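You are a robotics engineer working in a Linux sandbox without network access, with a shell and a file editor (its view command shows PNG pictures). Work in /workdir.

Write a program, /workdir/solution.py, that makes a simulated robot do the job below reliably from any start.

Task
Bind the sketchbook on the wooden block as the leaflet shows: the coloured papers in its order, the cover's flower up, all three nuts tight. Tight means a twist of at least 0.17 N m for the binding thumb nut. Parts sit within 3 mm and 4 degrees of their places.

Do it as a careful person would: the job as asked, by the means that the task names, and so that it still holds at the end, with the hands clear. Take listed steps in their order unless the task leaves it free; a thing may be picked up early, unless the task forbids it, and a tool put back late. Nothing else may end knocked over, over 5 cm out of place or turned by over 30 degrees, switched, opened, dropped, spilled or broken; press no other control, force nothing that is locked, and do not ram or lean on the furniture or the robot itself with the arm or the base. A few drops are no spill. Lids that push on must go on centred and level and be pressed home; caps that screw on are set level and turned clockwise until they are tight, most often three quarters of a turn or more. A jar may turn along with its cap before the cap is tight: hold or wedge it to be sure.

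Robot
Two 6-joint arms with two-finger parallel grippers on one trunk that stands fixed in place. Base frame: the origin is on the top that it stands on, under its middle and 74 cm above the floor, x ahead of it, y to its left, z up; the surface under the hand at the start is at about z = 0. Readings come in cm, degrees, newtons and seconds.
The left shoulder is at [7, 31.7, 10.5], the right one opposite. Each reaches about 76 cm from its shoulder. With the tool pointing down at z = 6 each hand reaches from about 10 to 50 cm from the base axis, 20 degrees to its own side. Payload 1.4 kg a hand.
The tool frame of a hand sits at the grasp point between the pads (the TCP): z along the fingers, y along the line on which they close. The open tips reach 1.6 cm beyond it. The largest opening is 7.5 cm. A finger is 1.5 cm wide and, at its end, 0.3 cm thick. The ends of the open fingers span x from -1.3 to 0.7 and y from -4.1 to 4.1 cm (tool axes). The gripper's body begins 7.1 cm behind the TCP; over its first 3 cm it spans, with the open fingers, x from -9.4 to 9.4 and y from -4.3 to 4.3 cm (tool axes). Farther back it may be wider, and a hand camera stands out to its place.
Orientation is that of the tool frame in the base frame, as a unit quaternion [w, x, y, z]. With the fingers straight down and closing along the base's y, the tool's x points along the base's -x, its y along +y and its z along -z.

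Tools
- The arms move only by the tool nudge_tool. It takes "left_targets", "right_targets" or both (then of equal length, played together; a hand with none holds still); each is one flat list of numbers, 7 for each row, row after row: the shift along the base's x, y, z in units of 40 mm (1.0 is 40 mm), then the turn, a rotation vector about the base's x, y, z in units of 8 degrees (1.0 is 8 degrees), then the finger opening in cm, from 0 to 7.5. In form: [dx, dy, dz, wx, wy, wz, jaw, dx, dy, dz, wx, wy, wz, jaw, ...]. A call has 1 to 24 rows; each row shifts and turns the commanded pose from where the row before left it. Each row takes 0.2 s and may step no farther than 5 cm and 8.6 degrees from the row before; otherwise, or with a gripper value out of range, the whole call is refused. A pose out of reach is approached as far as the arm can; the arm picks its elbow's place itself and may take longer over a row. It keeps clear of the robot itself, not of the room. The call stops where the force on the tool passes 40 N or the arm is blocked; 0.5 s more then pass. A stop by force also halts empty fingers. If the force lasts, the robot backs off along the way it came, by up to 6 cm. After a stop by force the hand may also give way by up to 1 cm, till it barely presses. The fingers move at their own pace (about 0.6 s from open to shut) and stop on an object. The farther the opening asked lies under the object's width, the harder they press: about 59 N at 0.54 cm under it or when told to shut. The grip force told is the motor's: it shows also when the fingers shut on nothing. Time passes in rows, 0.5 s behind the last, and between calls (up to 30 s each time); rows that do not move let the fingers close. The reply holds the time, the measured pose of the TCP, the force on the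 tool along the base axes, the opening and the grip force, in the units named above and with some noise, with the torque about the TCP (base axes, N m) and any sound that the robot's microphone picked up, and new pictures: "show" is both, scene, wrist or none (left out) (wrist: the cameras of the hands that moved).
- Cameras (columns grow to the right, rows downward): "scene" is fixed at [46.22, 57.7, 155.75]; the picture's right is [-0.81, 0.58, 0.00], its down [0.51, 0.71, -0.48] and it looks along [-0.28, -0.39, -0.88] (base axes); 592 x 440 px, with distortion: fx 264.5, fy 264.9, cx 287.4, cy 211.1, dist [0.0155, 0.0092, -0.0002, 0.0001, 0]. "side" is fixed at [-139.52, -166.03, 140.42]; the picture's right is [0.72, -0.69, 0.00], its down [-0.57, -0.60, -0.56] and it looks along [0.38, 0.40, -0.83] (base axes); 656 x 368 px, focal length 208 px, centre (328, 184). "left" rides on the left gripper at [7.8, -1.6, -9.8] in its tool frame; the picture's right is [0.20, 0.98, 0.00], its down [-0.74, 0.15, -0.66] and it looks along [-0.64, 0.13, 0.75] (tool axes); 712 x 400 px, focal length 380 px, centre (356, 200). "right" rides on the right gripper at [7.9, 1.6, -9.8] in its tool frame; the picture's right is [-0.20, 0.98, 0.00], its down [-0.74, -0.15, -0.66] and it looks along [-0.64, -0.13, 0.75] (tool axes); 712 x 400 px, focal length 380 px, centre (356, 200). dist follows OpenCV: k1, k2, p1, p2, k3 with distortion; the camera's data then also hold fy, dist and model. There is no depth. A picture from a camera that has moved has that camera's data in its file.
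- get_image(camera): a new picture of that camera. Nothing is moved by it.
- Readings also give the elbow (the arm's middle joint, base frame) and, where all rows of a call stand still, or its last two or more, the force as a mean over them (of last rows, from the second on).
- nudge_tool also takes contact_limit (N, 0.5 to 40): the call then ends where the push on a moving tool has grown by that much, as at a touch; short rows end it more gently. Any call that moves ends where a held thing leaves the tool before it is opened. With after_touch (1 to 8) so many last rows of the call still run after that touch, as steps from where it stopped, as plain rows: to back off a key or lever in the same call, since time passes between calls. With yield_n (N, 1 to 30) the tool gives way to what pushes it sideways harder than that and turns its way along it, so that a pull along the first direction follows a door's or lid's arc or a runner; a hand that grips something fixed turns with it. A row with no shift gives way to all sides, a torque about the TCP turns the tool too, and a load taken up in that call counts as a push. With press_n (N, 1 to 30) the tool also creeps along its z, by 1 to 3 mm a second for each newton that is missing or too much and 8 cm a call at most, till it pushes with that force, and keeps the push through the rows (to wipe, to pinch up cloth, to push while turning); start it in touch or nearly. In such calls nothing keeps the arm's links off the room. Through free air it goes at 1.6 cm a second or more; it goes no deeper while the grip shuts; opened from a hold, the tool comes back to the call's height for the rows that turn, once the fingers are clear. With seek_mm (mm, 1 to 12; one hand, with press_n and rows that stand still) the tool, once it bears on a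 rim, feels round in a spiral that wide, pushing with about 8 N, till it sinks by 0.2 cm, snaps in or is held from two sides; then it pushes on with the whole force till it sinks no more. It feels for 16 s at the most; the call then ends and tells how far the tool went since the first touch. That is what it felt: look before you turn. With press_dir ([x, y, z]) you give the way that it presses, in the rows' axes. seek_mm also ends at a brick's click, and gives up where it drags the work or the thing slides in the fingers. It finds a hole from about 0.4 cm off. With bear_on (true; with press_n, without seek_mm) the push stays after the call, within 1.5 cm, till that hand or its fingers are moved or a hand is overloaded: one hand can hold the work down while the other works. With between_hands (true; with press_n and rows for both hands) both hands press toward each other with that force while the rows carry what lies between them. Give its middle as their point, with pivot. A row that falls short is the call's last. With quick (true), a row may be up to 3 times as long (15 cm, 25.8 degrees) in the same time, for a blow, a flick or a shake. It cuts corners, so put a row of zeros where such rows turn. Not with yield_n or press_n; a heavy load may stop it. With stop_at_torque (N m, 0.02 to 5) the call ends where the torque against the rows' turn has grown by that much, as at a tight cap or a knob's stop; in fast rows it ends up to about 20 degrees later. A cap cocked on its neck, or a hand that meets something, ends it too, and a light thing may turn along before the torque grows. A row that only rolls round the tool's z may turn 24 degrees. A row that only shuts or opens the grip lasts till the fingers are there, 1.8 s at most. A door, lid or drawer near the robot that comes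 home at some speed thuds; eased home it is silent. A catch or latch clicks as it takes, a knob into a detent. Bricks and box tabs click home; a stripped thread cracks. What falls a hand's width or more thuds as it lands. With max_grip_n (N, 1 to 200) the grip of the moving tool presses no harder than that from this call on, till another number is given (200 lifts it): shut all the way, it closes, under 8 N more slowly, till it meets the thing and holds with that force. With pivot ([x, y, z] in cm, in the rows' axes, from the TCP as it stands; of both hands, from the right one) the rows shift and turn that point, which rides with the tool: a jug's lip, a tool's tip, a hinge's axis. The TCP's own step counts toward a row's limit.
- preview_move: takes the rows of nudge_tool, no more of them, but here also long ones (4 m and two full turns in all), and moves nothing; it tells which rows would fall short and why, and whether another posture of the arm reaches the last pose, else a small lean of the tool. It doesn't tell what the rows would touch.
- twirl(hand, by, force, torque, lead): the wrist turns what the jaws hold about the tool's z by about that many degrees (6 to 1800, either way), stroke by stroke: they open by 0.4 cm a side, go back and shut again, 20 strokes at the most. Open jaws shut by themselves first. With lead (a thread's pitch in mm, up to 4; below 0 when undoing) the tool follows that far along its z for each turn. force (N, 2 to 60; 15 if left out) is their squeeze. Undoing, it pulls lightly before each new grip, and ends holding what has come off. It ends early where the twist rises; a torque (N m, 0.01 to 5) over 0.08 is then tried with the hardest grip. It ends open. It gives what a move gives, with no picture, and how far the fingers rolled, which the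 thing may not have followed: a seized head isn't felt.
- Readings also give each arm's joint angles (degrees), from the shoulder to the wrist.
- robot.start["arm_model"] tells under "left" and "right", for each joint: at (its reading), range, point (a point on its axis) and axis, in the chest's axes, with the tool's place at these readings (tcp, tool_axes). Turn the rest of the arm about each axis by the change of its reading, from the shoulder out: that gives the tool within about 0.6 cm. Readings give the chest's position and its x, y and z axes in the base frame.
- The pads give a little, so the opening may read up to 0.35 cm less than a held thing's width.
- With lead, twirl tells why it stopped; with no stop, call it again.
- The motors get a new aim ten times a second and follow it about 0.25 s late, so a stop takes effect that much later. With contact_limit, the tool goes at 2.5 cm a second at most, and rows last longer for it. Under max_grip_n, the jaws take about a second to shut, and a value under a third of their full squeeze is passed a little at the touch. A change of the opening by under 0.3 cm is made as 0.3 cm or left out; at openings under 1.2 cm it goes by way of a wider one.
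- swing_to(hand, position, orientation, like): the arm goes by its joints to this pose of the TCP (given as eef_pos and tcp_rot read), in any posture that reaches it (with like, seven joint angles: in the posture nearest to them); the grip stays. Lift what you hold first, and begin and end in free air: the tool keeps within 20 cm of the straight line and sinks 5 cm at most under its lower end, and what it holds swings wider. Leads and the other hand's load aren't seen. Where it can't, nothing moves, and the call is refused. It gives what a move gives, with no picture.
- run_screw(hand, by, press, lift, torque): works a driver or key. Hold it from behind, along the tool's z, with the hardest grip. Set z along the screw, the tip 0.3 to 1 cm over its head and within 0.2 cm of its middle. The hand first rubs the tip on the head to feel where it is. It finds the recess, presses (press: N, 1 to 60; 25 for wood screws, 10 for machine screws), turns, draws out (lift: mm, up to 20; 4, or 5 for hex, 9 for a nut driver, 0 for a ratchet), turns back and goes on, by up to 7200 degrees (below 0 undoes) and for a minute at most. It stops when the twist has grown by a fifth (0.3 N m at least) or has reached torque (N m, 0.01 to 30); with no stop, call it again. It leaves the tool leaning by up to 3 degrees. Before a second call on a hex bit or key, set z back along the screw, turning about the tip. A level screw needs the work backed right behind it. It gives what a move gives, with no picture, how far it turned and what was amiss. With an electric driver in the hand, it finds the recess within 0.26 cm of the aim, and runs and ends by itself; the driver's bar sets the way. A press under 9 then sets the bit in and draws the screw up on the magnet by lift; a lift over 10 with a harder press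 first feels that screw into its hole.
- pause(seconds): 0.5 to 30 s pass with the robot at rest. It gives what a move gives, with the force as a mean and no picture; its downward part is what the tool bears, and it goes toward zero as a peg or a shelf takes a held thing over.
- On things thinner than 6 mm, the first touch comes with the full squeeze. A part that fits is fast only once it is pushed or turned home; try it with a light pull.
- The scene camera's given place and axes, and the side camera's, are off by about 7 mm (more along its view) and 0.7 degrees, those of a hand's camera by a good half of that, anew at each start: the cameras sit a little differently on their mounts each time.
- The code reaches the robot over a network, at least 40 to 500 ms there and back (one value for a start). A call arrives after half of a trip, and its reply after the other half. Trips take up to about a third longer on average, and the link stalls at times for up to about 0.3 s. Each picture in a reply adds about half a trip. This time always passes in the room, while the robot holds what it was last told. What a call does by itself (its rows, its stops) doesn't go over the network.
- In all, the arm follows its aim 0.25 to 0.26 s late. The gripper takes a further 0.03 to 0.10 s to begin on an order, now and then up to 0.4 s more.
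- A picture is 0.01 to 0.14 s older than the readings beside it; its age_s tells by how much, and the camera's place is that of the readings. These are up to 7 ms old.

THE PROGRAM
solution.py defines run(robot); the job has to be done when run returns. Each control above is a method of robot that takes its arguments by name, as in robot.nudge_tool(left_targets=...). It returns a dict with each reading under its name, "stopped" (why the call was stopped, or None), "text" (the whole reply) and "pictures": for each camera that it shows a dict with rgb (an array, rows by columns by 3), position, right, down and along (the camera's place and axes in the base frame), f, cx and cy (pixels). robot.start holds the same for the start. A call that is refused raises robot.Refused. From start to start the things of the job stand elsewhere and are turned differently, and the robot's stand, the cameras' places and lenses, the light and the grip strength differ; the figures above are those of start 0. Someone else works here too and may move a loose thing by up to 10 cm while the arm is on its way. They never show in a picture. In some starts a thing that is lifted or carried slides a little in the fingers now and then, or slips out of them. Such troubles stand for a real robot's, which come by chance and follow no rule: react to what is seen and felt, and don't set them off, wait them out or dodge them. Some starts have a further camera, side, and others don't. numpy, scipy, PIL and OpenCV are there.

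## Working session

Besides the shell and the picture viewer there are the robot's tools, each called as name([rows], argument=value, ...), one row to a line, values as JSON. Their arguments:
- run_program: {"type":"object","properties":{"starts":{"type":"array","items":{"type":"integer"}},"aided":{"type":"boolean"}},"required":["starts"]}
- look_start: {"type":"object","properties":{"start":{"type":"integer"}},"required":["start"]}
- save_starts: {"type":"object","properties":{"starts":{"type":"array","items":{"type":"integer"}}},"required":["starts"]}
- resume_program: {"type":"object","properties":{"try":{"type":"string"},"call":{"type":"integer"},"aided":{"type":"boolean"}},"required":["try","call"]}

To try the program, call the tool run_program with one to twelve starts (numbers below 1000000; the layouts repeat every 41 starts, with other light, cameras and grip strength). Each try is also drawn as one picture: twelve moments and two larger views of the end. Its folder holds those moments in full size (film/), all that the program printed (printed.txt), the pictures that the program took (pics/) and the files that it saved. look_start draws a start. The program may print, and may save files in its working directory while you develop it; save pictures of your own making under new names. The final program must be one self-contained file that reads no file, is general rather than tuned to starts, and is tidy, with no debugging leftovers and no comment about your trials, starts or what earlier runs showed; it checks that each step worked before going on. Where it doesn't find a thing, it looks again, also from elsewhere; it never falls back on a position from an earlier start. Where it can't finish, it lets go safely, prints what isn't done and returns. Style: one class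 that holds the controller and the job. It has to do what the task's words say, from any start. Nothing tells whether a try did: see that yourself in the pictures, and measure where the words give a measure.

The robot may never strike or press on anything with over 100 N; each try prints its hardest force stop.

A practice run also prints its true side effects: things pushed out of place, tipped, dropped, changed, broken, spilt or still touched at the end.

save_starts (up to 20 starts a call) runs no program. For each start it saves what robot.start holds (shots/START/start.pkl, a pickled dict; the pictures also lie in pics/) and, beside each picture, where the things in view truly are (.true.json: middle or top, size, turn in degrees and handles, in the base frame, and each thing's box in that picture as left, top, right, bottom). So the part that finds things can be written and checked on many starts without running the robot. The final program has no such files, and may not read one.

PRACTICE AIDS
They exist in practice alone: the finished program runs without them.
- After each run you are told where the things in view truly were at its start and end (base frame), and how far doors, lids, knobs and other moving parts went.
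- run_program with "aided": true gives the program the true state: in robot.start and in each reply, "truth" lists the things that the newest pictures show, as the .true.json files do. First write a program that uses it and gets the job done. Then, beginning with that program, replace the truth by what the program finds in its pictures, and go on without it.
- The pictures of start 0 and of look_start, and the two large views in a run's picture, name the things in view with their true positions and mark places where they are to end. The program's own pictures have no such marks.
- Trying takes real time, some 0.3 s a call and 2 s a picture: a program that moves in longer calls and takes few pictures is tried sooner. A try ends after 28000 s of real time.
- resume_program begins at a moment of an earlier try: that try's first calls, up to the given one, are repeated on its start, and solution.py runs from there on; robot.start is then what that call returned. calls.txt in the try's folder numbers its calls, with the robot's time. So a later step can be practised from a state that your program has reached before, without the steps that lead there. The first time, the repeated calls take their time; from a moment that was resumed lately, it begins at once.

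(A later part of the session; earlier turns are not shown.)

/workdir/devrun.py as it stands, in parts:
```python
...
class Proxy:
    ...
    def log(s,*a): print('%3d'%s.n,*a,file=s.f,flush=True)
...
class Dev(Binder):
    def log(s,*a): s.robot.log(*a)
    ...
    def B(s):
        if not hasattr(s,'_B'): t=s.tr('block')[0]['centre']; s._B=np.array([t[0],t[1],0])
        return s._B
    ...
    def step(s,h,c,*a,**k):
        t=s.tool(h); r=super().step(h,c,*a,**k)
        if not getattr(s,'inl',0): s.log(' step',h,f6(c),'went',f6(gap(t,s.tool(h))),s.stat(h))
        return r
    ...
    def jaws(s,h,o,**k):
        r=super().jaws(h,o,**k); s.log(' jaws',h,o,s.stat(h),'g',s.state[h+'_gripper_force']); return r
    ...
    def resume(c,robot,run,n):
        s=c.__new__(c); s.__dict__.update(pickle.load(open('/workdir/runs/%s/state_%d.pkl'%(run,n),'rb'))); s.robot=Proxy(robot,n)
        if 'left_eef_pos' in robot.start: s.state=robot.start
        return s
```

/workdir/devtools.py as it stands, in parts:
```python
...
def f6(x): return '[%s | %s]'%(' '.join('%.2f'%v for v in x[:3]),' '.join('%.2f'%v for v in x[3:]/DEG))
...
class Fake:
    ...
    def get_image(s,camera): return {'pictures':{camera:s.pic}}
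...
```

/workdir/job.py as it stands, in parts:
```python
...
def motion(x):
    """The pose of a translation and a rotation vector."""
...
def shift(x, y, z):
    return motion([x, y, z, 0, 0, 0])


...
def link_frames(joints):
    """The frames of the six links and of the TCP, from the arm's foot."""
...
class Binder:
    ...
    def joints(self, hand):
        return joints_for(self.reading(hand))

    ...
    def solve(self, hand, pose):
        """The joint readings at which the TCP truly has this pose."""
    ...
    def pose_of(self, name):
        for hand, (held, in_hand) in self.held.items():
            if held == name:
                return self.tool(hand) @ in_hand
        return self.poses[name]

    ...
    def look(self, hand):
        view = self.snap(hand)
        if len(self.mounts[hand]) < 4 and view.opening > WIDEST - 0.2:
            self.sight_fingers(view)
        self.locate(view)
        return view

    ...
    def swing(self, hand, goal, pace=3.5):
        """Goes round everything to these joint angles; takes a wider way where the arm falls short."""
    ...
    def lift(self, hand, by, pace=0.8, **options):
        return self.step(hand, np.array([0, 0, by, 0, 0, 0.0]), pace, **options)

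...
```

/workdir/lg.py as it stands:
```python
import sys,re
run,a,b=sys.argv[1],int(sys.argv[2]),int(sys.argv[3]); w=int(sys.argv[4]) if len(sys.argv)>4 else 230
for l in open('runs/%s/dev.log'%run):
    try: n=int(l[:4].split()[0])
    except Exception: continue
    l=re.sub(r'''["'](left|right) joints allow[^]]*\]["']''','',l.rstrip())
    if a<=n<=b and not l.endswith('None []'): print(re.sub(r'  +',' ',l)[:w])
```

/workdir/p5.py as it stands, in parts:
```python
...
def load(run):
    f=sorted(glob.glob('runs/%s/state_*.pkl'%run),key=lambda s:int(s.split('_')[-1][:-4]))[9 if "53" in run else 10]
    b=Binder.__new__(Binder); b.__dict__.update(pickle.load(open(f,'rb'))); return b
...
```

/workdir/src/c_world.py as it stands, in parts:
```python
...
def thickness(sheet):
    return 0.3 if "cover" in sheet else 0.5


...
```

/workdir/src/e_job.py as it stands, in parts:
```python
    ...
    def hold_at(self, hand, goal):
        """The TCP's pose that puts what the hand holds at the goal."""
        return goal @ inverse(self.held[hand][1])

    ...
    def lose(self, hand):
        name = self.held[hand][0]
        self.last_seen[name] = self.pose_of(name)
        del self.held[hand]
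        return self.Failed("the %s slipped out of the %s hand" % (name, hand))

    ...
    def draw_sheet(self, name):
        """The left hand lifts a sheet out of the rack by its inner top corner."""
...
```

```bash
cd /workdir; for r in 82 83 84 85 86 87 88 89 90 91 92 93; do echo -n "$r: "; grep -h "MARK survey" runs/019_start$r/dev.log | tr '\n' ' '; ls runs/019_start$r/pics | head -3 | tr '\n' ' '; echo; done; cat runs/019_start82/pics/000_scene.json | head -30; grep -n -i -B2 -A6 "slipped" runs/019_start8[24]/dev.log runs/019_start92/dev.log | cut -c1-260 | grep -E "!!|TROUBLE"
```

```text
82:  26 MARK survey_left t 70.6  39 MARK survey_right t 108.3 000_left.json 000_left.png 000_right.json 
83:  26 MARK survey_left t 70.3  39 MARK survey_right t 109.6 000_left.json 000_left.png 000_right.json 
84:  26 MARK survey_left t 60.5  39 MARK survey_right t 93.4 000_left.json 000_left.png 000_right.json 
85:  26 MARK survey_left t 63.3  39 MARK survey_right t 97.0 000_left.json 000_left.png 000_right.json 
86: 000_left.json 000_left.png 000_right.json 
87:  26 MARK survey_left t 67.1  39 MARK survey_right t 102.1 000_left.json 000_left.png 000_right.json 
88:  26 MARK survey_left t 68.3  39 MARK survey_right t 105.0 000_left.json 000_left.png 000_right.json 
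89:  26 MARK survey_left t 68.0  39 MARK survey_right t 104.1 000_left.json 000_left.png 000_right.json 
90:  26 MARK survey_left t 63.8  39 MARK survey_right t 97.1 000_left.json 000_left.png 000_right.json 
91:  26 MARK survey_left t 65.0  39 MARK survey_right t 98.7 000_left.json 000_left.png 000_right.json 
92:  26 MARK survey_left t 68.3  39 MARK survey_right t 104.6 000_left.json 000_left.png 000_right.json 
93:  26 MARK survey_left t 63.7  39 MARK survey_right t 98.0 000_left.json 000_left.png 000_right.json 
{"position": [-173.92, -175.4, 85.98], "right": [0.6581, -0.7529, 0.0], "down": [-0.4689, -0.4098, -0.7824], "along": [0.5891, 0.5149, -0.6228], "f": 309.2, "cx": 287.4, "cy": 211.1, "fy": 309.7, "dist": [0.0155, 0.0092, -0.0002, 0.0001, 0], "model": "radial", "age_s": 0.075}runs/019_start82/dev.log-84- 52   !! nudge_tool None ["left joints allow a turn about the tool's z of: [60.0, -180.0]"]
runs/019_start82/dev.log:85: 52 TROUBLE the bar slipped out of the left hand
runs/019_start82/dev.log-86- 53   !! nudge_tool None ["left joints allow a turn about the tool's z of: [60.0, -180.0]"]
runs/019_start82/dev.log-88- 54   !! nudge_tool None ["left joints allow a turn about the tool's z of: [60.0, -180.0]"]
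runs/019_start82/dev.log-91- 55   !! nudge_tool None ["left joints allow a turn about the tool's z of: [50.0, -20.0]"]
runs/019_start84/dev.log-791-469   !! nudge_tool stopped in row 6 (left hand): the held thing left the tool; the commanded pose is now the measured one ["left joints allow a turn about the tool's z of: [180.0, -60.0]"]
runs/019_start84/dev.log:792:469 TROUBLE the front cover slipped out of the left hand
runs/019_start84/dev.log-793-470   !! nudge_tool None ["left joints allow a turn about the tool's z of: [180.0, -60.0]"]
runs/019_start84/dev.log-795-471   !! nudge_tool None ["left joints allow a turn about the tool's z of: [180.0, -60.0]"]
runs/019_start84/dev.log-798-472   !! nudge_tool None ["left joints allow a turn about the tool's z of: [190.0, -60.0]"]
runs/019_start92/dev.log-502-295   !! nudge_tool stopped in row 15 (left hand): the held thing left the tool; the commanded pose is now the measured one ["left joints allow a turn about the tool's z of: [40.0, -210.0]"]
runs/019_start92/dev.log:503:295 TROUBLE the blue paper slipped out of the left hand
runs/019_start92/dev.log-504-296   !! nudge_tool None ["left joints allow a turn about the tool's z of: [40.0, -210.0]"]
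runs/019_start92/dev.log-506-297   !! nudge_tool None ["left joints allow a turn about the tool's z of: [40.0, -210.0]"]
runs/019_start92/dev.log-509-298   !! nudge_tool None ["left joints allow a turn about the tool's z of: [30.0, -210.0]"]
```

```bash
cd /workdir; cat >> devrun.py <<'E'
def which(robot):
    """the 019 run with this layout"""
    import json
    for r in (82,83,84,85,87,88,89,90,91,92,93):
        if json.load(open('/workdir/runs/019_start%d/pics/000_left.json'%r))['position']==list(robot.start['pictures']['left']['position']): return r
def after_survey(cls,robot):
    r=which(robot); s=cls.resume(robot,'019_start%d'%r,39); s.robot.n=0; s.start=r
    s.state=robot.start; s.opening={h:WIDEST for h in FOOT}
    with suppress(s.Short): s.lift(LEFT,4,pace=1.5)
    with suppress(s.Short): s.step(RIGHT,np.array([-2.0,0,3.0,0,0,0]))
    s.swing(LEFT,PARKED[LEFT]); s.swing(RIGHT,PARKED[RIGHT]); s.robot.get_image(camera='scene'); s.B()
    return s
E
cat > solution.py <<'E'
import sys; sys.path.insert(0,'/workdir')
from devrun import *
class A(Dev):
    cut=None
    def through(s,h,P,pace=1.5,**k):
        if s.cut is None: return super().through(h,P,pace,**k)
        c,s.cut=s.cut,None; i=int(c)
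        if i<len(P)-1:
            g=gap(P[i],P[i+1])*(c-i); M=P[i].copy(); M[:3,:3]=motion(np.r_[0,0,0,g[3:]])[:3,:3]@M[:3,:3]; M[:3,3]+=g[:3]; P=P[:i+1]+[M]
        super().through(h,P,pace,**k)
        name=s.held[h][0]
        if c>5:
            q=s.joints(h); s.swing(h,q+(s.solve(h,s.hold_at(h,HANDOVER))-q)*(c-5)*.4)
        s.log('DROP',name,'%.1f'%c,f6(gap(np.eye(4),s.pose_of(name)))); s.lose(h); s.jaws(h,thickness(name)+.5); s.robot.pause(seconds=1); s.jaws(h,3); s.lift(h,3)
    def tour(s):
        s.jaws(LEFT,WIDEST)
        for p in SURVEY[LEFT]:
            with suppress(s.Failed): s.swing(LEFT,p); s.look(LEFT)
def run(robot):
    s=after_survey(A,Proxy(robot).r); rng=np.random.default_rng(s.start)
    try:
        s.poses['bar']=s.poses['bar']
        for side in (1,-1):
            names=[n for n in ORDER if SLOTS[n][1]==side]; n=names[rng.integers(4)]
            s.cut=rng.uniform(2,5.6)
            with suppress(s.Failed): s.draw_sheet(n)
        s.tour()
        q=np.array(PARKED[LEFT],float); M=shift(*FOOT[LEFT])@link_frames(q)[6]; x,y,z,w=Rotation.from_matrix(M[:3,:3]).as_quat(); t=s.robot.t
        s.log('joints',s.joints(LEFT),s.state['left_joint angles'])
        s.state=s.robot.swing_to(hand=LEFT,position=M[:3,3].tolist(),orientation=[w,x,y,z],like=[q[0],q[1],0,q[2],q[3],90+q[4],q[5]])
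        s.log('swung',s.joints(LEFT),s.robot.t-t,s.state['text'][-300:])
    except Exception: traceback.print_exc(limit=-3,file=sys.stdout)
    print('t',s.robot.t)
E
python3 - <<'E'
import json,pickle
print(open('/workdir/runs/019_start82/pics/000_left.json').read())
st=pickle.load(open('/workdir/shots/0/start.pkl','rb')); print(st['pictures']['left']['position'],type(st['pictures']['left']['position']))
for r in (82,83,84,85,87,88,89,90,91,92,93): print(json.load(open('/workdir/runs/019_start%d/pics/000_left.json'%r))['position'],json.load(open('/workdir/runs/019_start%d/pics/000_scene.json'%r))['position'])
E
```

```text
{"position": [8.09, 52.21, 22.48], "right": [-0.2078, 0.9782, 0.0063], "down": [0.7423, 0.1536, 0.6522], "along": [0.637, 0.1402, -0.758], "f": 380.3, "cx": 356.0, "cy": 200.0, "age_s": 0.041}
[ 8.03 52.1  22.49] <class 'numpy.ndarray'>
[8.09, 52.21, 22.48] [-173.92, -175.4, 85.98]
[8.12, 52.12, 22.4] [-9.94, 4.15, 62.44]
[10.97, 60.77, 21.9] [-117.78, -169.1, 152.94]
[8.06, 52.12, 22.29] [-144.03, -164.35, 138.32]
[8.04, 52.27, 23.04] [-158.83, -172.61, 114.04]
[7.98, 52.25, 22.43] [-126.14, -158.3, 156.98]
[7.97, 52.2, 22.45] [58.55, 60.05, 149.31]
[10.86, 60.78, 21.71] [-116.66, -174.3, 147.9]
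[10.92, 60.65, 21.49] [-9.09, 3.47, 62.86]
[8.05, 52.15, 22.86] [42.51, 66.65, 155.07]
[7.96, 52.14, 22.39] [59.27, 65.89, 139.41]
```

```bash
cd /workdir; sed -i "s/\['position'\]==list(robot.start\['pictures'\]\['left'\]\['position'\]): return r/['position']==[round(float(x),2) for x in robot.start['pictures']['left']['position']]: return r/" devrun.py; sed -i 's/after_survey(A,Proxy(robot).r)/after_survey(A,robot)/' solution.py
```

```text
(no output)
```

run_program(starts=[82,83,84,85,87,88,89,90,91,92,93], aided=true)

```text
start 82: the program ran to its end; ended at 103 s after 57 calls; force stops 0; side effects: none; picture: runs/020_start82/film.png
truly, at the start (base frame, cm): post bar middle [28.8, 58.7, 3.5], turned 89.0 degrees; back cover middle [37.8, 8.5, 6.8], turned 90.0 degrees; white paper block middle [41.8, 59.5, 6.8], turned 90.0 degrees; yellow paper block middle [45.8, 8.5, 6.8], turned 90.0 degrees; blue paper block middle [33.8, 8.5, 6.8], turned 90.0 degrees; green paper block middle [37.8, 59.5, 6.8], turned 90.0 degrees; brown paper block middle [41.8, 8.5, 6.8], turned 90.0 degrees; front cover middle [33.8, 59.5, 6.8], turned 90.0 degrees; spine strip middle [25.5, 7.0, 2.2], turned -90.0 degrees; binding thumb nut middle [25.2, 31.2, 1.5], turned 41.0 degrees; binding thumb nut middle [42.0, 47.4, 1.5], turned 100.0 degrees; yellow t-shirt middle [43.7, -21.0, 2.2], its own corners (two of the hem, then the upper outer ends) [[38.7, -23.3, 0.3], [44.1, -20.4, 0.2], [46.9, -27.2, 0.1], [39.3, -9.5, 0.1]], the middle of its top edge [48.2, -17.5, 0.2], 22% lying open; bookbinding board middle [35.0, 34.0, 2.0], turned -90.0 degrees; binding block middle [41.0, 34.0, 3.4], turned -90.0 degrees
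truly, at the end (base frame, cm): post bar middle [28.8, 58.7, 3.5], turned 89.0 degrees; back cover middle [37.8, 8.5, 6.8], turned 90.0 degrees; white paper block middle [41.9, 59.5, 6.8], turned 90.0 degrees; yellow paper block middle [45.8, 8.5, 6.8], turned 90.0 degrees; pink paper block middle [45.8, 59.5, 6.8], turned 90.0 degrees; blue paper block middle [33.8, 8.5, 6.8], turned 90.0 degrees; green paper block middle [37.9, 52.0, 7.8], turned 74.0 degrees; front cover middle [33.8, 59.5, 6.8], turned 89.0 degrees; spine strip middle [25.5, 7.0, 2.2], turned -90.0 degrees; binding thumb nut middle [31.4, 24.0, 1.5], turned 145.0 degrees; yellow t-shirt middle [43.7, -21.0, 2.2], its own corners (two of the hem, then the upper outer ends) [[38.7, -23.3, 0.3], [44.1, -20.4, 0.2], [46.9, -27.2, 0.1], [39.3, -9.5, 0.1]], the middle of its top edge [48.2, -17.5, 0.2], 22% lying open; bookbinding board middle [35.0, 34.0, 2.0], turned -90.0 degrees; binding block middle [41.0, 34.0, 3.4], turned -90.0 degrees
t 103.0

start 83: the program ran to its end; ended at 103 s after 57 calls; force stops 0; side effects: none; picture: runs/020_start83/film.png
truly, at the start (base frame, cm): post bar middle [20.2, 69.0, 3.5], turned 166.0 degrees; back cover middle [37.8, 8.5, 6.8], turned 90.0 degrees; white paper block middle [41.8, 59.5, 6.8], turned 90.0 degrees; yellow paper block middle [45.8, 8.5, 6.8], turned 90.0 degrees; pink paper block middle [45.8, 59.5, 6.8], turned 90.0 degrees; blue paper block middle [33.8, 8.5, 6.8], turned 90.0 degrees; green paper block middle [37.8, 59.5, 6.8], turned 90.0 degrees; brown paper block middle [41.8, 8.5, 6.8], turned 90.0 degrees; front cover middle [33.8, 59.5, 6.8], turned 90.0 degrees; spine strip middle [25.5, 7.0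, 2.2], turned -90.0 degrees; binding thumb nut middle [26.2, 50.6, 1.5], turned 126.0 degrees; binding thumb nut middle [24.6, 28.3, 1.5], turned -171.0 degrees; binding thumb nut middle [21.3, 7.2, 1.5], turned 18.0 degrees; yellow t-shirt middle [43.7, -21.0, 2.2], its own corners (two of the hem, then the upper outer ends) [[38.7, -23.3, 0.3], [44.1, -20.4, 0.2], [46.9, -27.2, 0.1], [39.3, -9.5, 0.1]], the middle of its top edge [48.2, -17.5, 0.2], 22% lying open; bookbinding board middle [35.0, 34.0, 2.0], turned -90.0 degrees; binding block middle [41.0, 34.0, 3.4], turned -90.0 degrees
truly, at the end (base frame, cm): post bar middle [20.2, 69.0, 3.5], turned 166.0 degrees; back cover middle [37.8, 8.5, 6.8], turned 90.0 degrees; white paper block middle [41.8, 59.5, 6.8], turned 90.0 degrees; yellow paper block middle [48.1, 14.6, 3.5], turned 98.0 degrees; pink paper block middle [45.8, 59.5, 6.8], turned 90.0 degrees; blue paper block middle [33.8, 8.5, 6.8], turned 90.0 degrees; green paper block middle [37.8, 58.3, 6.8], turned 90.0 degrees; brown paper block middle [41.8, 8.5, 6.8], turned 91.0 degrees; front cover middle [33.8, 59.5, 6.8], turned 90.0 degrees; spine strip middle [25.5, 7.0, 2.2], turned -90.0 degrees; binding thumb nut middle [24.6, 28.3, 1.5], turned -171.0 degrees; binding thumb nut middle [21.3, 7.2, 1.5], turned 18.0 degrees; yellow t-shirt middle [43.7, -21.0, 2.2], its own corners (two of the hem, then the upper outer ends) [[38.7, -23.3, 0.3], [44.1, -20.4, 0.2], [46.9, -27.2, 0.1], [39.3, -9.5, 0.1]], the middle of its top edge [48.2, -17.5, 0.2], 22% lying open; bookbinding board middle [35.0, 34.0, 2.0], turned -90.0 degrees; binding block middle [41.0, 34.0, 3.4], turned -90.0 degrees
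t 103.1

start 84: the program ran to its end; ended at 86 s after 57 calls; force stops 0; side effects: none; picture: runs/020_start84/film.png
truly, at the start (base frame, cm): post bar middle [22.2, 66.4, 3.5], turned -132.0 degrees; back cover middle [37.8, 8.5, 6.8], turned 90.0 degrees; white paper block middle [41.8, 59.5, 6.8], turned 90.0 degrees; yellow paper block middle [45.8, 8.5, 6.8], turned 90.0 degrees; pink paper block middle [45.8, 59.5, 6.8], turned 90.0 degrees; blue paper block middle [33.8, 8.5, 6.8], turned 90.0 degrees; green paper block middle [37.8, 59.5, 6.8], turned 90.0 degrees; brown paper block middle [41.8, 8.5, 6.8], turned 90.0 degrees; front cover middle [33.8, 59.5, 6.8], turned 90.0 degrees; spine strip middle [25.5, 7.0, 2.2], turned -90.0 degrees; yellow t-shirt middle [43.7, -21.0, 2.2], its own corners (two of the hem, then the upper outer ends) [[38.7, -23.3, 0.3], [44.1, -20.4, 0.2], [46.9, -27.2, 0.1], [39.3, -9.5, 0.1]], the middle of its top edge [48.2, -17.5, 0.2], 22% lying open; bookbinding board middle [35.0, 34.0, 2.0], turned -90.0 degrees; binding block middle [41.0, 34.0, 3.4], turned -90.0 degrees
truly, at the end (base frame, cm): post bar middle [22.2, 66.4, 3.5], turned -132.0 degrees; back cover middle [37.8, 8.5, 6.8], turned 90.0 degrees; white paper block middle [41.8, 59.5, 6.8], turned 91.0 degrees; yellow paper block middle [45.8, 8.5, 6.8], turned 90.0 degrees; pink paper block middle [45.8, 59.5, 6.8], turned 90.0 degrees; blue paper block middle [21.3, 13.3, 1.9], turned 47.0 degrees; green paper block middle [36.4, 53.6, 8.9], turned 116.0 degrees; brown paper block middle [41.8, 8.5, 6.8], turned 90.0 degrees; front cover middle [33.7, 59.5, 6.8], turned 90.0 degrees; yellow t-shirt middle [43.7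, -21.0, 2.2], its own corners (two of the hem, then the upper outer ends) [[38.7, -23.3, 0.3], [44.1, -20.4, 0.2], [46.9, -27.2, 0.1], [39.3, -9.5, 0.1]], the middle of its top edge [48.2, -17.5, 0.2], 22% lying open; bookbinding board middle [35.0, 34.0, 2.0], turned -90.0 degrees; binding block middle [41.0, 34.0, 3.4], turned -90.0 degrees
t 86.4

start 85: the program ran to its end; ended at 85 s after 55 calls; force stops 0; side effects: none; picture: runs/020_start85/film.png
truly, at the start (base frame, cm): post bar middle [31.4, 40.9, 3.5], turned 99.0 degrees; back cover middle [37.8, 8.5, 6.8], turned 90.0 degrees; white paper block middle [41.8, 59.5, 6.8], turned 90.0 degrees; yellow paper block middle [45.8, 8.5, 6.8], turned 90.0 degrees; pink paper block middle [45.8, 59.5, 6.8], turned 90.0 degrees; blue paper block middle [33.8, 8.5, 6.8], turned 90.0 degrees; green paper block middle [37.8, 59.5, 6.8], turned 90.0 degrees; brown paper block middle [41.8, 8.5, 6.8], turned 90.0 degrees; front cover middle [33.8, 59.5, 6.8], turned 90.0 degrees; spine strip middle [25.5, 7.0, 2.2], turned -90.0 degrees; binding thumb nut middle [25.8, 30.0, 1.5], turned 78.0 degrees; yellow t-shirt middle [43.7, -21.0, 2.2], its own corners (two of the hem, then the upper outer ends) [[38.7, -23.3, 0.3], [44.1, -20.4, 0.2], [46.9, -27.2, 0.1], [39.3, -9.5, 0.1]], the middle of its top edge [48.2, -17.5, 0.2], 22% lying open; bookbinding board middle [35.0, 34.0, 2.0], turned -90.0 degrees; binding block middle [41.0, 34.0, 3.4], turned -90.0 degrees
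truly, at the end (base frame, cm): post bar middle [31.4, 40.9, 3.5], turned 99.0 degrees; back cover middle [35.1, 8.7, 9.5], turned 90.0 degrees; white paper block middle [41.9, 59.5, 6.8], turned 90.0 degrees; yellow paper block middle [45.8, 8.5, 6.8], turned 90.0 degrees; pink paper block middle [45.8, 59.5, 6.8], turned 90.0 degrees; blue paper block middle [33.7, 8.5, 6.8], turned 90.0 degrees; green paper block middle [39.4, 59.2, 9.1], turned 90.0 degrees; brown paper block middle [41.8, 8.5, 6.8], turned 90.0 degrees; front cover middle [33.8, 59.5, 6.8], turned 90.0 degrees; spine strip middle [25.5, 7.0, 2.2], turned -90.0 degrees; yellow t-shirt middle [43.7, -21.0, 2.2], its own corners (two of the hem, then the upper outer ends) [[38.7, -23.3, 0.3], [44.1, -20.4, 0.2], [46.9, -27.2, 0.1], [39.3, -9.5, 0.1]], the middle of its top edge [48.2, -17.5, 0.2], 22% lying open; bookbinding board middle [35.0, 34.0, 2.0], turned -90.0 degrees; binding block middle [41.0, 34.0, 3.4], turned -90.0 degrees
t 84.5

start 87: the program ran to its end; ended at 98 s after 59 calls; force stops 0; side effects: none; picture: runs/020_start87/film.png
truly, at the start (base frame, cm): post bar middle [18.6, 64.2, 3.3], turned -36.0 degrees; back cover middle [37.8, 8.5, 6.8], turned 90.0 degrees; white paper block middle [41.8, 59.5, 6.8], turned 90.0 degrees; yellow paper block middle [45.8, 8.5, 6.8], turned 90.0 degrees; pink paper block middle [45.8, 59.5, 6.8], turned 90.0 degrees; blue paper block middle [33.8, 8.5, 6.8], turned 90.0 degrees; green paper block middle [37.8, 59.5, 6.8], turned 90.0 degrees; brown paper block middle [41.8, 8.5, 6.8], turned 90.0 degrees; front cover middle [33.8, 59.5, 6.8], turned 90.0 degrees; spine strip middle [25.5, 7.0, 2.2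], turned -90.0 degrees; yellow t-shirt middle [43.7, -21.0, 2.2], its own corners (two of the hem, then the upper outer ends) [[38.7, -23.3, 0.3], [44.1, -20.4, 0.2], [46.9, -27.2, 0.1], [39.3, -9.5, 0.1]], the middle of its top edge [48.2, -17.5, 0.2], 22% lying open; bookbinding board middle [35.0, 34.0, 2.0], turned -90.0 degrees; binding block middle [41.0, 34.0, 3.4], turned -90.0 degrees
truly, at the end (base frame, cm): post bar middle [18.6, 64.2, 3.3], turned -36.0 degrees; white paper block middle [41.8, 59.5, 6.8], turned 90.0 degrees; pink paper block middle [45.8, 59.5, 6.8], turned 90.0 degrees; blue paper block middle [33.8, 8.6, 6.8], turned 90.0 degrees; green paper block middle [27.4, 45.0, 1.2], turned 179.0 degrees; front cover middle [33.8, 59.5, 6.8], turned 90.0 degrees; spine strip middle [25.5, 7.0, 2.2], turned -90.0 degrees; binding thumb nut middle [43.7, 47.5, 1.5], turned -46.0 degrees; yellow t-shirt middle [43.7, -21.0, 2.2], its own corners (two of the hem, then the upper outer ends) [[38.7, -23.3, 0.3], [44.1, -20.4, 0.2], [46.9, -27.2, 0.1], [39.3, -9.5, 0.1]], the middle of its top edge [48.2, -17.5, 0.2], 22% lying open; bookbinding board middle [35.0, 34.0, 2.0], turned -90.0 degrees; binding block middle [41.0, 34.0, 3.4], turned -90.0 degrees
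t 97.5

start 88: the program ran to its end; ended at 101 s after 58 calls; force stops 0; side effects: none; picture: runs/020_start88/film.png
truly, at the start (base frame, cm): post bar middle [31.1, 59.3, 3.5], turned 93.0 degrees; back cover middle [37.8, 8.5, 6.8], turned 90.0 degrees; white paper block middle [41.8, 59.5, 6.8], turned 90.0 degrees; yellow paper block middle [45.8, 8.5, 6.8], turned 90.0 degrees; pink paper block middle [45.8, 59.5, 6.8], turned 90.0 degrees; blue paper block middle [33.8, 8.5, 6.8], turned 90.0 degrees; green paper block middle [37.8, 59.5, 6.8], turned 90.0 degrees; brown paper block middle [41.8, 8.5, 6.8], turned 90.0 degrees; front cover middle [33.8, 59.5, 6.8], turned 90.0 degrees; spine strip middle [25.5, 7.0, 2.2], turned -90.0 degrees; binding thumb nut middle [19.1, 39.4, 0.8], turned 113.0 degrees; yellow t-shirt middle [43.7, -21.0, 2.2], its own corners (two of the hem, then the upper outer ends) [[38.7, -23.3, 0.3], [44.1, -20.4, 0.2], [46.9, -27.2, 0.1], [39.3, -9.5, 0.1]], the middle of its top edge [48.2, -17.5, 0.2], 22% lying open; bookbinding board middle [35.0, 34.0, 2.0], turned -90.0 degrees; binding block middle [41.0, 34.0, 3.4], turned -90.0 degrees
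truly, at the end (base frame, cm): post bar middle [31.1, 59.3, 3.5], turned 93.0 degrees; back cover middle [39.3, 11.1, 9.0], turned 93.0 degrees; white paper block middle [41.8, 59.5, 6.8], turned 90.0 degrees; yellow paper block middle [45.8, 8.5, 6.8], turned 90.0 degrees; pink paper block middle [45.8, 59.5, 6.8], turned 90.0 degrees; blue paper block middle [33.8, 8.5, 6.8], turned 90.0 degrees; green paper block middle [35.7, 53.9, 8.8], turned 101.0 degrees; front cover middle [33.7, 59.5, 6.8], turned 90.0 degrees; spine strip middle [25.5, 7.0, 2.2], turned -90.0 degrees; yellow t-shirt middle [43.7, -21.0, 2.2], its own corners (two of the hem, then the upper outer ends) [[38.7, -23.3, 0.3], [44.1, -20.4, 0.2], [46.9, -27.2, 0.1], [39.3, -9.5, 0.1]], the middle of its top edge [48.2, -17.5, 0.2], 22% lying open; bookbinding board middle [35.0, 34.0, 2.0], turned -90.0 degrees; binding block middle [41.0, 34.0, 3.4], turned -90.0 degrees
t 100.4

start 89: the program ran to its end; ended at 100 s after 58 calls; force stops 0; side effects: none; picture: runs/020_start89/film.png
truly, at the start (base frame, cm): post bar middle [26.6, 65.7, 3.5], turned 45.0 degrees; back cover middle [37.8, 8.5, 6.8], turned 90.0 degrees; white paper block middle [41.8, 59.5, 6.8], turned 90.0 degrees; yellow paper block middle [45.8, 8.5, 6.8], turned 90.0 degrees; pink paper block middle [45.8, 59.5, 6.8], turned 90.0 degrees; blue paper block middle [33.8, 8.5, 6.8], turned 90.0 degrees; green paper block middle [37.8, 59.5, 6.8], turned 90.0 degrees; brown paper block middle [41.8, 8.5, 6.8], turned 90.0 degrees; front cover middle [33.8, 59.5, 6.8], turned 90.0 degrees; spine strip middle [25.5, 7.0, 2.2], turned -90.0 degrees; binding thumb nut middle [16.0, 42.6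, 0.6], turned -145.0 degrees; binding thumb nut middle [25.8, 32.3, 1.5], turned -97.0 degrees; yellow t-shirt middle [43.7, -21.0, 2.2], its own corners (two of the hem, then the upper outer ends) [[38.7, -23.3, 0.3], [44.1, -20.4, 0.2], [46.9, -27.2, 0.1], [39.3, -9.5, 0.1]], the middle of its top edge [48.2, -17.5, 0.2], 22% lying open; bookbinding board middle [35.0, 34.0, 2.0], turned -90.0 degrees; binding block middle [41.0, 34.0, 3.4], turned -90.0 degrees
truly, at the end (base frame, cm): post bar middle [26.6, 65.7, 3.5], turned 45.0 degrees; back cover middle [37.9, 8.5, 6.8], turned 90.0 degrees; white paper block middle [41.8, 59.5, 6.8], turned 90.0 degrees; yellow paper block middle [45.8, 8.5, 6.8], turned 90.0 degrees; pink paper block middle [45.8, 59.5, 6.8], turned 90.0 degrees; blue paper block middle [31.3, 5.3, 4.0], turned 87.0 degrees; green paper block middle [37.8, 59.5, 6.8], turned 90.0 degrees; brown paper block middle [41.8, 8.5, 6.8], turned 90.0 degrees; front cover middle [31.2, 57.0, 3.7], turned 90.0 degrees; spine strip middle [25.1, 7.0, 2.2], turned -99.0 degrees; yellow t-shirt middle [43.7, -21.0, 2.2], its own corners (two of the hem, then the upper outer ends) [[38.7, -23.3, 0.3], [44.1, -20.4, 0.2], [46.9, -27.2, 0.1], [39.3, -9.5, 0.1]], the middle of its top edge [48.2, -17.5, 0.2], 22% lying open; bookbinding board middle [35.0, 34.0, 2.0], turned -90.0 degrees; binding block middle [41.0, 34.0, 3.4], turned -90.0 degrees
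t 99.8

start 90: the program ran to its end; ended at 90 s after 58 calls; force stops 0; side effects: none; picture: runs/020_start90/film.png
truly, at the start (base frame, cm): post bar middle [26.0, 30.9, 3.5], turned 157.0 degrees; back cover middle [37.8, 8.5, 6.8], turned 90.0 degrees; white paper block middle [41.8, 59.5, 6.8], turned 90.0 degrees; pink paper block middle [45.8, 59.5, 6.8], turned 90.0 degrees; blue paper block middle [33.8, 8.5, 6.8], turned 90.0 degrees; green paper block middle [37.8, 59.5, 6.8], turned 90.0 degrees; brown paper block middle [41.8, 8.5, 6.8], turned 90.0 degrees; front cover middle [33.8, 59.5, 6.8], turned 90.0 degrees; spine strip middle [25.5, 7.0, 2.2], turned -90.0 degrees; binding thumb nut middle [34.2, 48.0, 1.5], turned -139.0 degrees; binding thumb nut middle [32.2, 40.3, 1.5], turned -124.0 degrees; yellow t-shirt middle [43.7, -21.0, 2.2], its own corners (two of the hem, then the upper outer ends) [[38.7, -23.3, 0.3], [44.1, -20.4, 0.2], [46.9, -27.2, 0.1], [39.3, -9.5, 0.1]], the middle of its top edge [48.2, -17.5, 0.2], 22% lying open; bookbinding board middle [35.0, 34.0, 2.0], turned -90.0 degrees; binding block middle [41.0, 34.0, 3.4], turned -90.0 degrees
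truly, at the end (base frame, cm): post bar middle [26.0, 30.9, 3.5], turned 157.0 degrees; back cover middle [37.8, 8.5, 6.8], turned 90.0 degrees; white paper block middle [41.8, 59.5, 6.8], turned 90.0 degrees; yellow paper block middle [43.5, 12.4, 9.1], turned 85.0 degrees; pink paper block middle [45.8, 59.5, 6.8], turned 90.0 degrees; green paper block middle [35.6, 53.9, 8.7], turned 100.0 degrees; brown paper block middle [41.7, 8.5, 6.8], turned 90.0 degrees; front cover middle [33.7, 59.5, 6.8], turned 90.0 degrees; spine strip middle [25.5, 7.0, 2.2], turned -90.0 degrees; binding thumb nut middle [34.2, 48.0, 1.5], turned -139.0 degrees; binding thumb nut middle [32.2, 40.3, 1.5], turned -125.0 degrees; yellow t-shirt middle [43.7, -21.0, 2.2], its own corners (two of the hem, then the upper outer ends) [[38.7, -23.3, 0.3], [44.1, -20.4, 0.2], [46.9, -27.2, 0.1], [39.3, -9.5, 0.1]], the middle of its top edge [48.2, -17.5, 0.2], 22% lying open; bookbinding board middle [35.0, 34.0, 2.0], turned -90.0 degrees; binding block middle [41.0, 34.0, 3.4], turned -90.0 degrees
t 90.0

start 91: the program ran to its end; ended at 90 s after 59 calls; force stops 0; side effects: none; picture: runs/020_start91/film.png
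truly, at the start (base frame, cm): post bar middle [25.1, 68.5, 3.5], turned 92.0 degrees; back cover middle [37.8, 8.5, 6.8], turned 90.0 degrees; white paper block middle [41.8, 59.5, 6.8], turned 90.0 degrees; yellow paper block middle [45.8, 8.5, 6.8], turned 90.0 degrees; pink paper block middle [45.8, 59.5, 6.8], turned 90.0 degrees; blue paper block middle [33.8, 8.5, 6.8], turned 90.0 degrees; green paper block middle [37.8, 59.5, 6.8], turned 90.0 degrees; brown paper block middle [41.8, 8.5, 6.8], turned 90.0 degrees; front cover middle [33.8, 59.5, 6.8], turned 90.0 degrees; spine strip middle [25.5, 7.0, 2.2], turned -90.0 degrees; binding thumb nut middle [20.4, 59.4, 1.5], turned 145.0 degrees; binding thumb nut middle [19.3, 41.8, 1.0], turned 106.0 degrees; binding thumb nut middle [30.6, 45.0, 1.5], turned 63.0 degrees; yellow t-shirt middle [43.7, -21.0, 2.2], its own corners (two of the hem, then the upper outer ends) [[38.7, -23.3, 0.3], [44.1, -20.4, 0.2], [46.9, -27.2, 0.1], [39.3, -9.5, 0.1]], the middle of its top edge [48.2, -17.5, 0.2], 22% lying open; bookbinding board middle [35.0, 34.0, 2.0], turned -90.0 degrees; binding block middle [41.0, 34.0, 3.4], turned -90.0 degrees
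truly, at the end (base frame, cm): post bar middle [25.1, 68.5, 3.5], turned 92.0 degrees; back cover middle [37.8, 8.5, 6.8], turned 90.0 degrees; white paper block middle [41.8, 59.5, 6.8], turned 91.0 degrees; yellow paper block middle [48.7, 14.0, 3.2], turned 104.0 degrees; pink paper block middle [45.8, 59.5, 6.8], turned 90.0 degrees; blue paper block middle [33.8, 8.5, 6.8], turned 90.0 degrees; green paper block middle [37.4, 52.8, 8.0], turned 104.0 degrees; brown paper block middle [41.8, 8.5, 6.8], turned 90.0 degrees; front cover middle [33.7, 59.5, 6.8], turned 90.0 degrees; spine strip middle [25.5, 7.0, 2.2], turned -90.0 degrees; binding thumb nut middle [19.3, 41.8, 1.0], turned 106.0 degrees; binding thumb nut middle [30.6, 45.0, 1.5], turned 63.0 degrees; bookbinding board middle [35.0, 34.0, 2.0], turned -90.0 degrees; yellow t-shirt middle [43.7, -21.0, 2.2], its own corners (two of the hem, then the upper outer ends) [[38.7, -23.3, 0.3], [44.1, -20.4, 0.2], [46.9, -27.2, 0.1], [39.3, -9.5, 0.1]], the middle of its top edge [48.2, -17.5, 0.2], 22% lying open; binding block middle [41.0, 34.0, 3.4], turned -90.0 degrees
t 90.0

start 92: the program ran to its end; ended at 101 s after 57 calls; force stops 0; side effects: none; picture: runs/020_start92/film.png
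truly, at the start (base frame, cm): post bar middle [27.1, 47.3, 3.5], turned -8.0 degrees; back cover middle [37.8, 13.5, 6.8], turned 90.0 degrees; white paper block middle [41.8, 64.5, 6.8], turned 90.0 degrees; yellow paper block middle [45.8, 13.5, 6.8], turned 90.0 degrees; pink paper block middle [45.8, 64.5, 6.8], turned 90.0 degrees; blue paper block middle [33.8, 13.5, 6.8], turned 90.0 degrees; green paper block middle [37.8, 64.5, 6.8], turned 90.0 degrees; brown paper block middle [41.8, 13.5, 6.8], turned 90.0 degrees; front cover middle [33.8, 64.5, 6.8], turned 90.0 degrees; spine strip middle [25.5, 12.0, 2.2], turned -90.0 degrees; binding thumb nut middle [26.8, 63.3, 1.5], turned -127.0 degrees; yellow t-shirt middle [43.7, -16.0, 2.2], its own corners (two of the hem, then the upper outer ends) [[38.7, -18.3, 0.3], [44.1, -15.4, 0.2], [46.9, -22.2, 0.1], [39.3, -4.5, 0.1]], the middle of its top edge [48.2, -12.5, 0.2], 22% lying open; bookbinding board middle [35.0, 39.0, 2.0], turned -90.0 degrees; binding block middle [41.0, 39.0, 3.4], turned -90.0 degrees
truly, at the end (base frame, cm): post bar middle [25.3, 48.7, 3.5], turned -11.0 degrees; back cover middle [34.2, 14.4, 6.8], turned 87.0 degrees; white paper block middle [40.7, 65.1, 6.8], turned 87.0 degrees; yellow paper block middle [42.2, 14.0, 6.8], turned 87.0 degrees; pink paper block middle [42.4, 64.7, 9.4], turned 87.0 degrees; blue paper block middle [30.3, 17.0, 6.8], turned 87.0 degrees; green paper block middle [36.9, 65.3, 6.8], turned 87.0 degrees; brown paper block middle [38.2, 14.2, 6.8], turned 87.0 degrees; front cover middle [32.9, 65.6, 6.8], turned 87.0 degrees; spine strip middle [21.8, 13.6, 2.2], turned -93.0 degrees; bookbinding board middle [32.7, 40.0, 2.0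], turned -93.0 degrees; binding block middle [38.7, 39.7, 3.4], turned -93.0 degrees; yellow t-shirt middle [43.7, -16.0, 2.2], its own corners (two of the hem, then the upper outer ends) [[38.7, -18.3, 0.3], [44.1, -15.4, 0.2], [46.9, -22.2, 0.1], [39.3, -4.5, 0.1]], the middle of its top edge [48.2, -12.5, 0.2], 22% lying open
t 100.6

start 93: the program ran to its end; ended at 85 s after 56 calls; force stops 0; side effects: none; picture: runs/020_start93/film.png
truly, at the start (base frame, cm): post bar middle [22.7, 55.9, 3.5], turned 95.0 degrees; back cover middle [37.8, 8.5, 6.8], turned 90.0 degrees; white paper block middle [41.8, 59.5, 6.8], turned 90.0 degrees; yellow paper block middle [45.8, 8.5, 6.8], turned 90.0 degrees; pink paper block middle [45.8, 59.5, 6.8], turned 90.0 degrees; blue paper block middle [33.8, 8.5, 6.8], turned 90.0 degrees; green paper block middle [37.8, 59.5, 6.8], turned 90.0 degrees; brown paper block middle [41.8, 8.5, 6.8], turned 90.0 degrees; front cover middle [33.8, 59.5, 6.8], turned 90.0 degrees; spine strip middle [25.5, 7.0, 2.2], turned -90.0 degrees; binding thumb nut middle [27.2, 39.2, 1.5], turned -33.0 degrees; binding thumb nut middle [21.6, 35.7, 1.5], turned 157.0 degrees; yellow t-shirt middle [43.7, -21.0, 2.2], its own corners (two of the hem, then the upper outer ends) [[38.7, -23.3, 0.3], [44.1, -20.4, 0.2], [46.9, -27.2, 0.1], [39.3, -9.5, 0.1]], the middle of its top edge [48.2, -17.5, 0.2], 22% lying open; bookbinding board middle [35.0, 34.0, 2.0], turned -90.0 degrees; binding block middle [41.0, 34.0, 3.4], turned -90.0 degrees
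truly, at the end (base frame, cm): back cover middle [37.7, 8.5, 6.8], turned 90.0 degrees; white paper block middle [41.8, 59.5, 6.8], turned 90.0 degrees; yellow paper block middle [45.8, 8.5, 6.8], turned 90.0 degrees; pink paper block middle [45.8, 59.5, 6.8], turned 90.0 degrees; blue paper block middle [33.8, 8.5, 6.8], turned 90.0 degrees; green paper block middle [37.8, 59.5, 6.8], turned 90.0 degrees; brown paper block middle [39.4, 10.6, 9.2], turned 88.0 degrees; front cover middle [27.4, 58.4, 5.2], turned 95.0 degrees; spine strip middle [25.5, 7.0, 2.2], turned -90.0 degrees; binding thumb nut middle [27.2, 39.2, 1.5], turned -33.0 degrees; binding thumb nut middle [21.6, 35.7, 1.5], turned 157.0 degrees; yellow t-shirt middle [43.7, -21.0, 2.2], its own corners (two of the hem, then the upper outer ends) [[38.7, -23.3, 0.3], [44.1, -20.4, 0.2], [46.9, -27.2, 0.1], [39.3, -9.5, 0.1]], the middle of its top edge [48.2, -17.5, 0.2], 22% lying open; bookbinding board middle [35.0, 34.0, 2.0], turned -90.0 degrees; binding block middle [41.0, 34.0, 3.4], turned -90.0 degrees
t 84.9
```

```bash
cd /workdir; python3 lg.py 020_start92 0 42 200; grep -h -E "DROP|swung|joints \[" runs/020_*/dev.log | cut -c1-170
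```

```text
 1 step left [0.00 0.00 4.00 | 0.00 0.00 0.00] went [-0.08 0.13 4.05 | 0.11 0.00 0.12] F[ 0. -1. -2.] T[0.02 0.01 0.03] w7.50
 2 step right [-2.00 0.00 3.00 | 0.00 0.00 0.00] went [-2.09 0.06 2.67 | 0.00 0.10 -0.00] F[-0. -0. -2.] T[ 0.01 -0.03 -0.01] w7.50
 2 route left 0 vias to [ 60. -15. 92. 75. 0. 0.] 0.0s
 3 route right 0 vias to [ 25. -25. 120. 15. 0. 90.] 0.0s
 6 jaws left 2.6 F[-1. -0. -1.] T[0.03 0.02 0.01] w2.62 g 0.1
 6 route left 0 vias to [ 26. 37. 50. 75. 33. -60.] 0.0s
 8 line left [ 4.8 16.55 15.61] err [0.02 0.01 -0.12 | -0.02 0.01 0.36] F[-3. -2. -1.] T[-0.03 -0.01 0.03] w2.62 room 13
 9 locate left 0.89 489 [0.05 -0.20 -0.14 | -0.06 -0.03 -0.28]
 9 sight pink paper 0.93 229 at [4.80 25.50 6.80 | -127.11 -0.01 127.44] d [-0.00 0.00 0.00 | 0.01 0.15 0.00] truth [ 4.8 25.5 6.8] y90 t90
 12 line left [ 4.81 19.7 11.1 ] err [-0.03 -0.01 -0.07 | -0.32 0.16 -0.03] F[5. 3. 1.] T[0.01 0.08 0.02] w2.62 room 24
 13 jaws left 0 F[-1. -1. 0.] T[ 0.05 -0.03 0. ] w0.42 g 54.8
 14 through left 4 err [-0.13 -0.13 -0.04 | -0.49 0.29 0.29] F[4. 2. 1.] T[-0.04 0.05 0.02] w0.42 g 54.5
 14 DROP pink paper 2.3 [4.16 25.34 11.07 | 131.27 -0.17 -122.36]
 15 jaws left 1.0 F[-0. 0. -1.] T[0.02 0.01 0.04] w1.02 g 0.0
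 17 jaws left 3 F[3. 1. 1.] T[ 0.03 0.01 -0.02] w3.02 g 0.0
 18 step left [0.00 0.00 3.00 | 0.00 0.00 0.00] went [0.02 0.19 3.20 | 0.44 -0.79 0.11] F[-5. -2. -3.] T[ 0.02 -0.03 0.01] w3.02
 19 jaws left 2.6 F[1. 1. 1.] T[ 0.02 0.01 -0.05] w2.62 g 0.1
 19 route left 0 vias to [ -4. 1. 98. 79. -34. 85.] 0.1s
 22 locate left 0.91 595 [-0.00 0.16 -0.07 | 0.08 0.13 0.10]
 22 sight blue paper 0.99 246 at [-7.20 -25.50 6.81 | 0.06 89.96 -0.05] d [0.00 -0.00 0.01 | 0.01 -0.04 -0.07] truth [ -7.2 -25.5 6.8] y90 t90
 24 line left [ -7.19 -19.7 11.11] err [-0.08 0.04 -0.06 | -0.20 0.07 -0.12] F[-2. 0. -0.] T[0.02 0.04 0. ] w2.62 room 24
 25 jaws left 0 F[-1. 0. 0.] T[ 0.02 0.01 -0.02] w0.42 g 55.0
 26 through left 5 err [-1.84 0.46 -1.42 | 2.16 6.09 -0.01] F[ 0. -4. -18.] T[ 0.55 0.57 -0.58] w0.47 g 54.7
 26 DROP blue paper 3.3 [-10.80 -24.88 11.97 | 1.91 83.21 1.42]
 27 jaws left 1.0 F[ 0. -2. -1.] T[ 0.1 0.05 -0.02] w0.95 g 0.1
 29 jaws left 3 F[-1. 0. -1.] T[ 0.05 -0.03 0.05] w3.05 g 0.1
 30 step left [0.00 0.00 3.00 | 0.00 0.00 0.00] went [0.22 -0.00 3.17 | -0.24 -0.38 0.09] F[-2. -0. -2.] T[ 0.03 -0.05 0.07] w3.05
 31 jaws left 7.5 F[1. 0. 2.] T[0.04 0. 0. ] w7.50 g 0.0
 31 route left 0 vias to [ 20. 0. 82. 85. -40. -90.] 0.1s
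 34 locate left 0.30 322 NO [0.00 0.00 0.00 | 0.00 0.00 0.00]
 34 route left 0 vias to [ 45. 0. 82. 85. -40. -90.] 0.0s
 36 locate left 0.41 485 NO [0.00 0.00 0.00 | 0.00 0.00 0.00]
 36 route left 0 vias to [ 70. 0. 82. 85. -40. -90.] 0.0s
 38 locate left 0.41 554 NO [0.00 0.00 0.00 | 0.00 0.00 0.00]
 38 route left 0 vias to [100. 20. 70. 85. -50. -85.] 0.0s
 40 locate left 0.68 546 [0.98 -1.00 -0.09 | -1.27 0.11 2.30]
 40 route left 0 vias to [ 90. -20. 110. 80. -35. -65.] 0.0s
 42 locate left 0.44 290 NO [0.00 0.00 0.00 | 0.00 0.00 0.00]
 42 route left 0 vias to [ 80. -5. 80. 85. -20. -65.] 0.0s
 13 DROP green paper 5.1 [-5.11 24.41 21.23 | -150.63 5.19 90.69]
 26 DROP brown paper 2.8 [-0.08 -25.27 12.17 | -0.15 81.06 0.45]
 56 joints [ 29.88 -19.95 101.97  75.29   0.34  30.18] [-29.9, -19.9, 0.0, 102.0, 75.3, 90.3, -30.2]
 57 swung [ 59.9  -15.1   92.08  74.86   0.11   0.36] 2.0999999999999943 force: [-0.1, -0.3, -0.1]
 14 DROP green paper 2.2 [-3.63 25.16 10.95 | 130.77 -0.61 -123.42]
 26 DROP yellow paper 4.3 [2.53 -25.44 17.40 | 0.21 69.30 0.36]
 56 joints [ 28.79 -19.73 101.53  75.24   0.77  29.06] [-28.7, -19.8, 0.0, 101.6, 75.2, 90.8, -29.0]
 57 swung [ 60.06 -15.09  92.1   74.98   0.1    0.08] 2.0999999999999943 t_torque: [-0.01, 0.03, -0.02]
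 13 DROP green paper 5.2 [-2.71 22.11 21.09 | -139.34 14.52 88.54]
 26 DROP blue paper 4.7 [-9.83 -25.37 19.73 | -0.06 63.88 0.22]
 56 joints [ 30.07 -19.63 102.04  75.     0.04  30.43] [-30.1, -19.6, 0.0, 102.1, 75.0, 89.9, -30.5]
 57 swung [ 59.81 -14.83  91.89  74.93   0.12   0.26] 1.4000000000000057 _force: [0.0, 0.0, 0.1]
 12 DROP green paper 3.7 [-4.84 25.50 15.04 | 142.39 -0.43 -109.02]
 24 DROP back cover 3.7 [-4.79 -25.46 14.95 | 0.12 74.03 0.19]
 54 joints [ 30.51 -19.51 101.24  75.9   -0.19  30.47] [-30.4, -19.5, 0.0, 101.3, 75.8, 90.0, -30.3]
 55 swung [ 59.82 -15.22  92.3   74.87  -0.04   0.23] 1.2999999999999972 force: [-1.1, 0.4, 0.5]
 15 DROP green paper 4.8 [-6.40 25.32 20.33 | 152.63 -0.23 -94.80]
 28 DROP blue paper 2.6 [-8.06 -25.51 11.50 | 0.03 82.58 0.32]
 58 joints [ 30.95 -20.01 102.36  75.02  -0.2   31.26] [-31.0, -20.0, 0.0, 102.4, 75.0, 89.7, -31.3]
 59 swung [ 60.14 -14.94  91.99  75.01  -0.11   0.43] 1.7000000000000028 _force: [-0.3, 0.7, 0.2]
 14 DROP green paper 4.5 [-5.76 25.21 18.78 | 150.51 -0.60 -98.02]
 27 DROP back cover 4.5 [-5.64 -25.38 18.59 | 0.06 66.66 0.18]
 57 joints [ 29.72 -19.69 101.34  75.87   0.19  30.34] [-29.7, -19.7, 0.0, 101.4, 75.8, 90.2, -30.3]
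 58 swung [ 59.98 -15.09  92.22  75.03   0.02   0.31] 1.9000000000000057 -0.8, 0.9, -1.9]
 14 DROP front cover 4.8 [-10.15 25.43 20.20 | 152.56 0.23 -94.93]
 27 DROP blue paper 4.6 [-9.91 -25.42 19.28 | 0.48 65.05 0.13]
 57 joints [ 29.74 -19.66 101.75  75.38   0.03  30.33] [-29.7, -19.7, 0.0, 101.8, 75.3, 90.1, -30.3]
 58 swung [ 60.1  -15.09  92.3   74.67   0.02   0.11] 1.8999999999999915 rce: [-0.4, -0.3, 0.8]
 13 DROP green paper 4.5 [-5.59 25.21 18.54 | 149.64 -0.17 -99.56]
 27 DROP yellow paper 3.9 [2.90 -25.35 15.71 | 0.63 73.60 0.11]
 57 joints [ 29.93 -20.21 102.07  75.69   0.33  30.23] [-29.9, -20.2, 0.0, 102.1, 75.7, 90.3, -30.3]
 58 swung [ 60.01 -14.99  92.02  74.94   0.06   0.29] 1.5 _force: [-1.4, 0.2, 0.1]
 14 DROP green paper 5.3 [-2.06 21.63 21.29 | -136.63 16.05 87.72]
 28 DROP yellow paper 4.9 [1.71 -25.33 20.93 | 0.03 61.37 0.45]
 58 joints [ 29.63 -19.73 102.06  75.4    0.09  30.23] [-29.7, -19.8, 0.0, 102.1, 75.3, 90.0, -30.2]
 59 swung [ 59.82 -15.04  92.15  74.77   0.03   0.35] 1.4000000000000057 t_torque: [0.01, -0.02, -0.01]
 14 DROP pink paper 2.3 [4.16 25.34 11.07 | 131.27 -0.17 -122.36]
 26 DROP blue paper 3.3 [-10.80 -24.88 11.97 | 1.91 83.21 1.42]
 56 joints [ 29.47 -19.75 101.8   75.57   0.34  30.12] [-29.4, -19.8, 0.0, 101.9, 75.5, 90.4, -30.1]
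 57 swung [ 60.05 -15.    92.    75.1    0.08   0.39] 2.299999999999997  [0.0, 0.3, -0.4]
 13 DROP front cover 4.0 [-9.12 25.56 16.20 | 144.70 0.33 -106.72]
 25 DROP brown paper 3.7 [-1.07 -25.32 14.93 | -0.14 75.02 0.27]
 55 joints [ 30.23 -20.44 102.03  75.79  -0.17  30.55] [-30.2, -20.4, 0.0, 102.0, 75.8, 89.9, -30.5]
 56 swung [ 59.88 -14.87  91.92  75.16  -0.03   0.19] 1.4000000000000057 ce: [-0.6, 0.0, -0.1]
```

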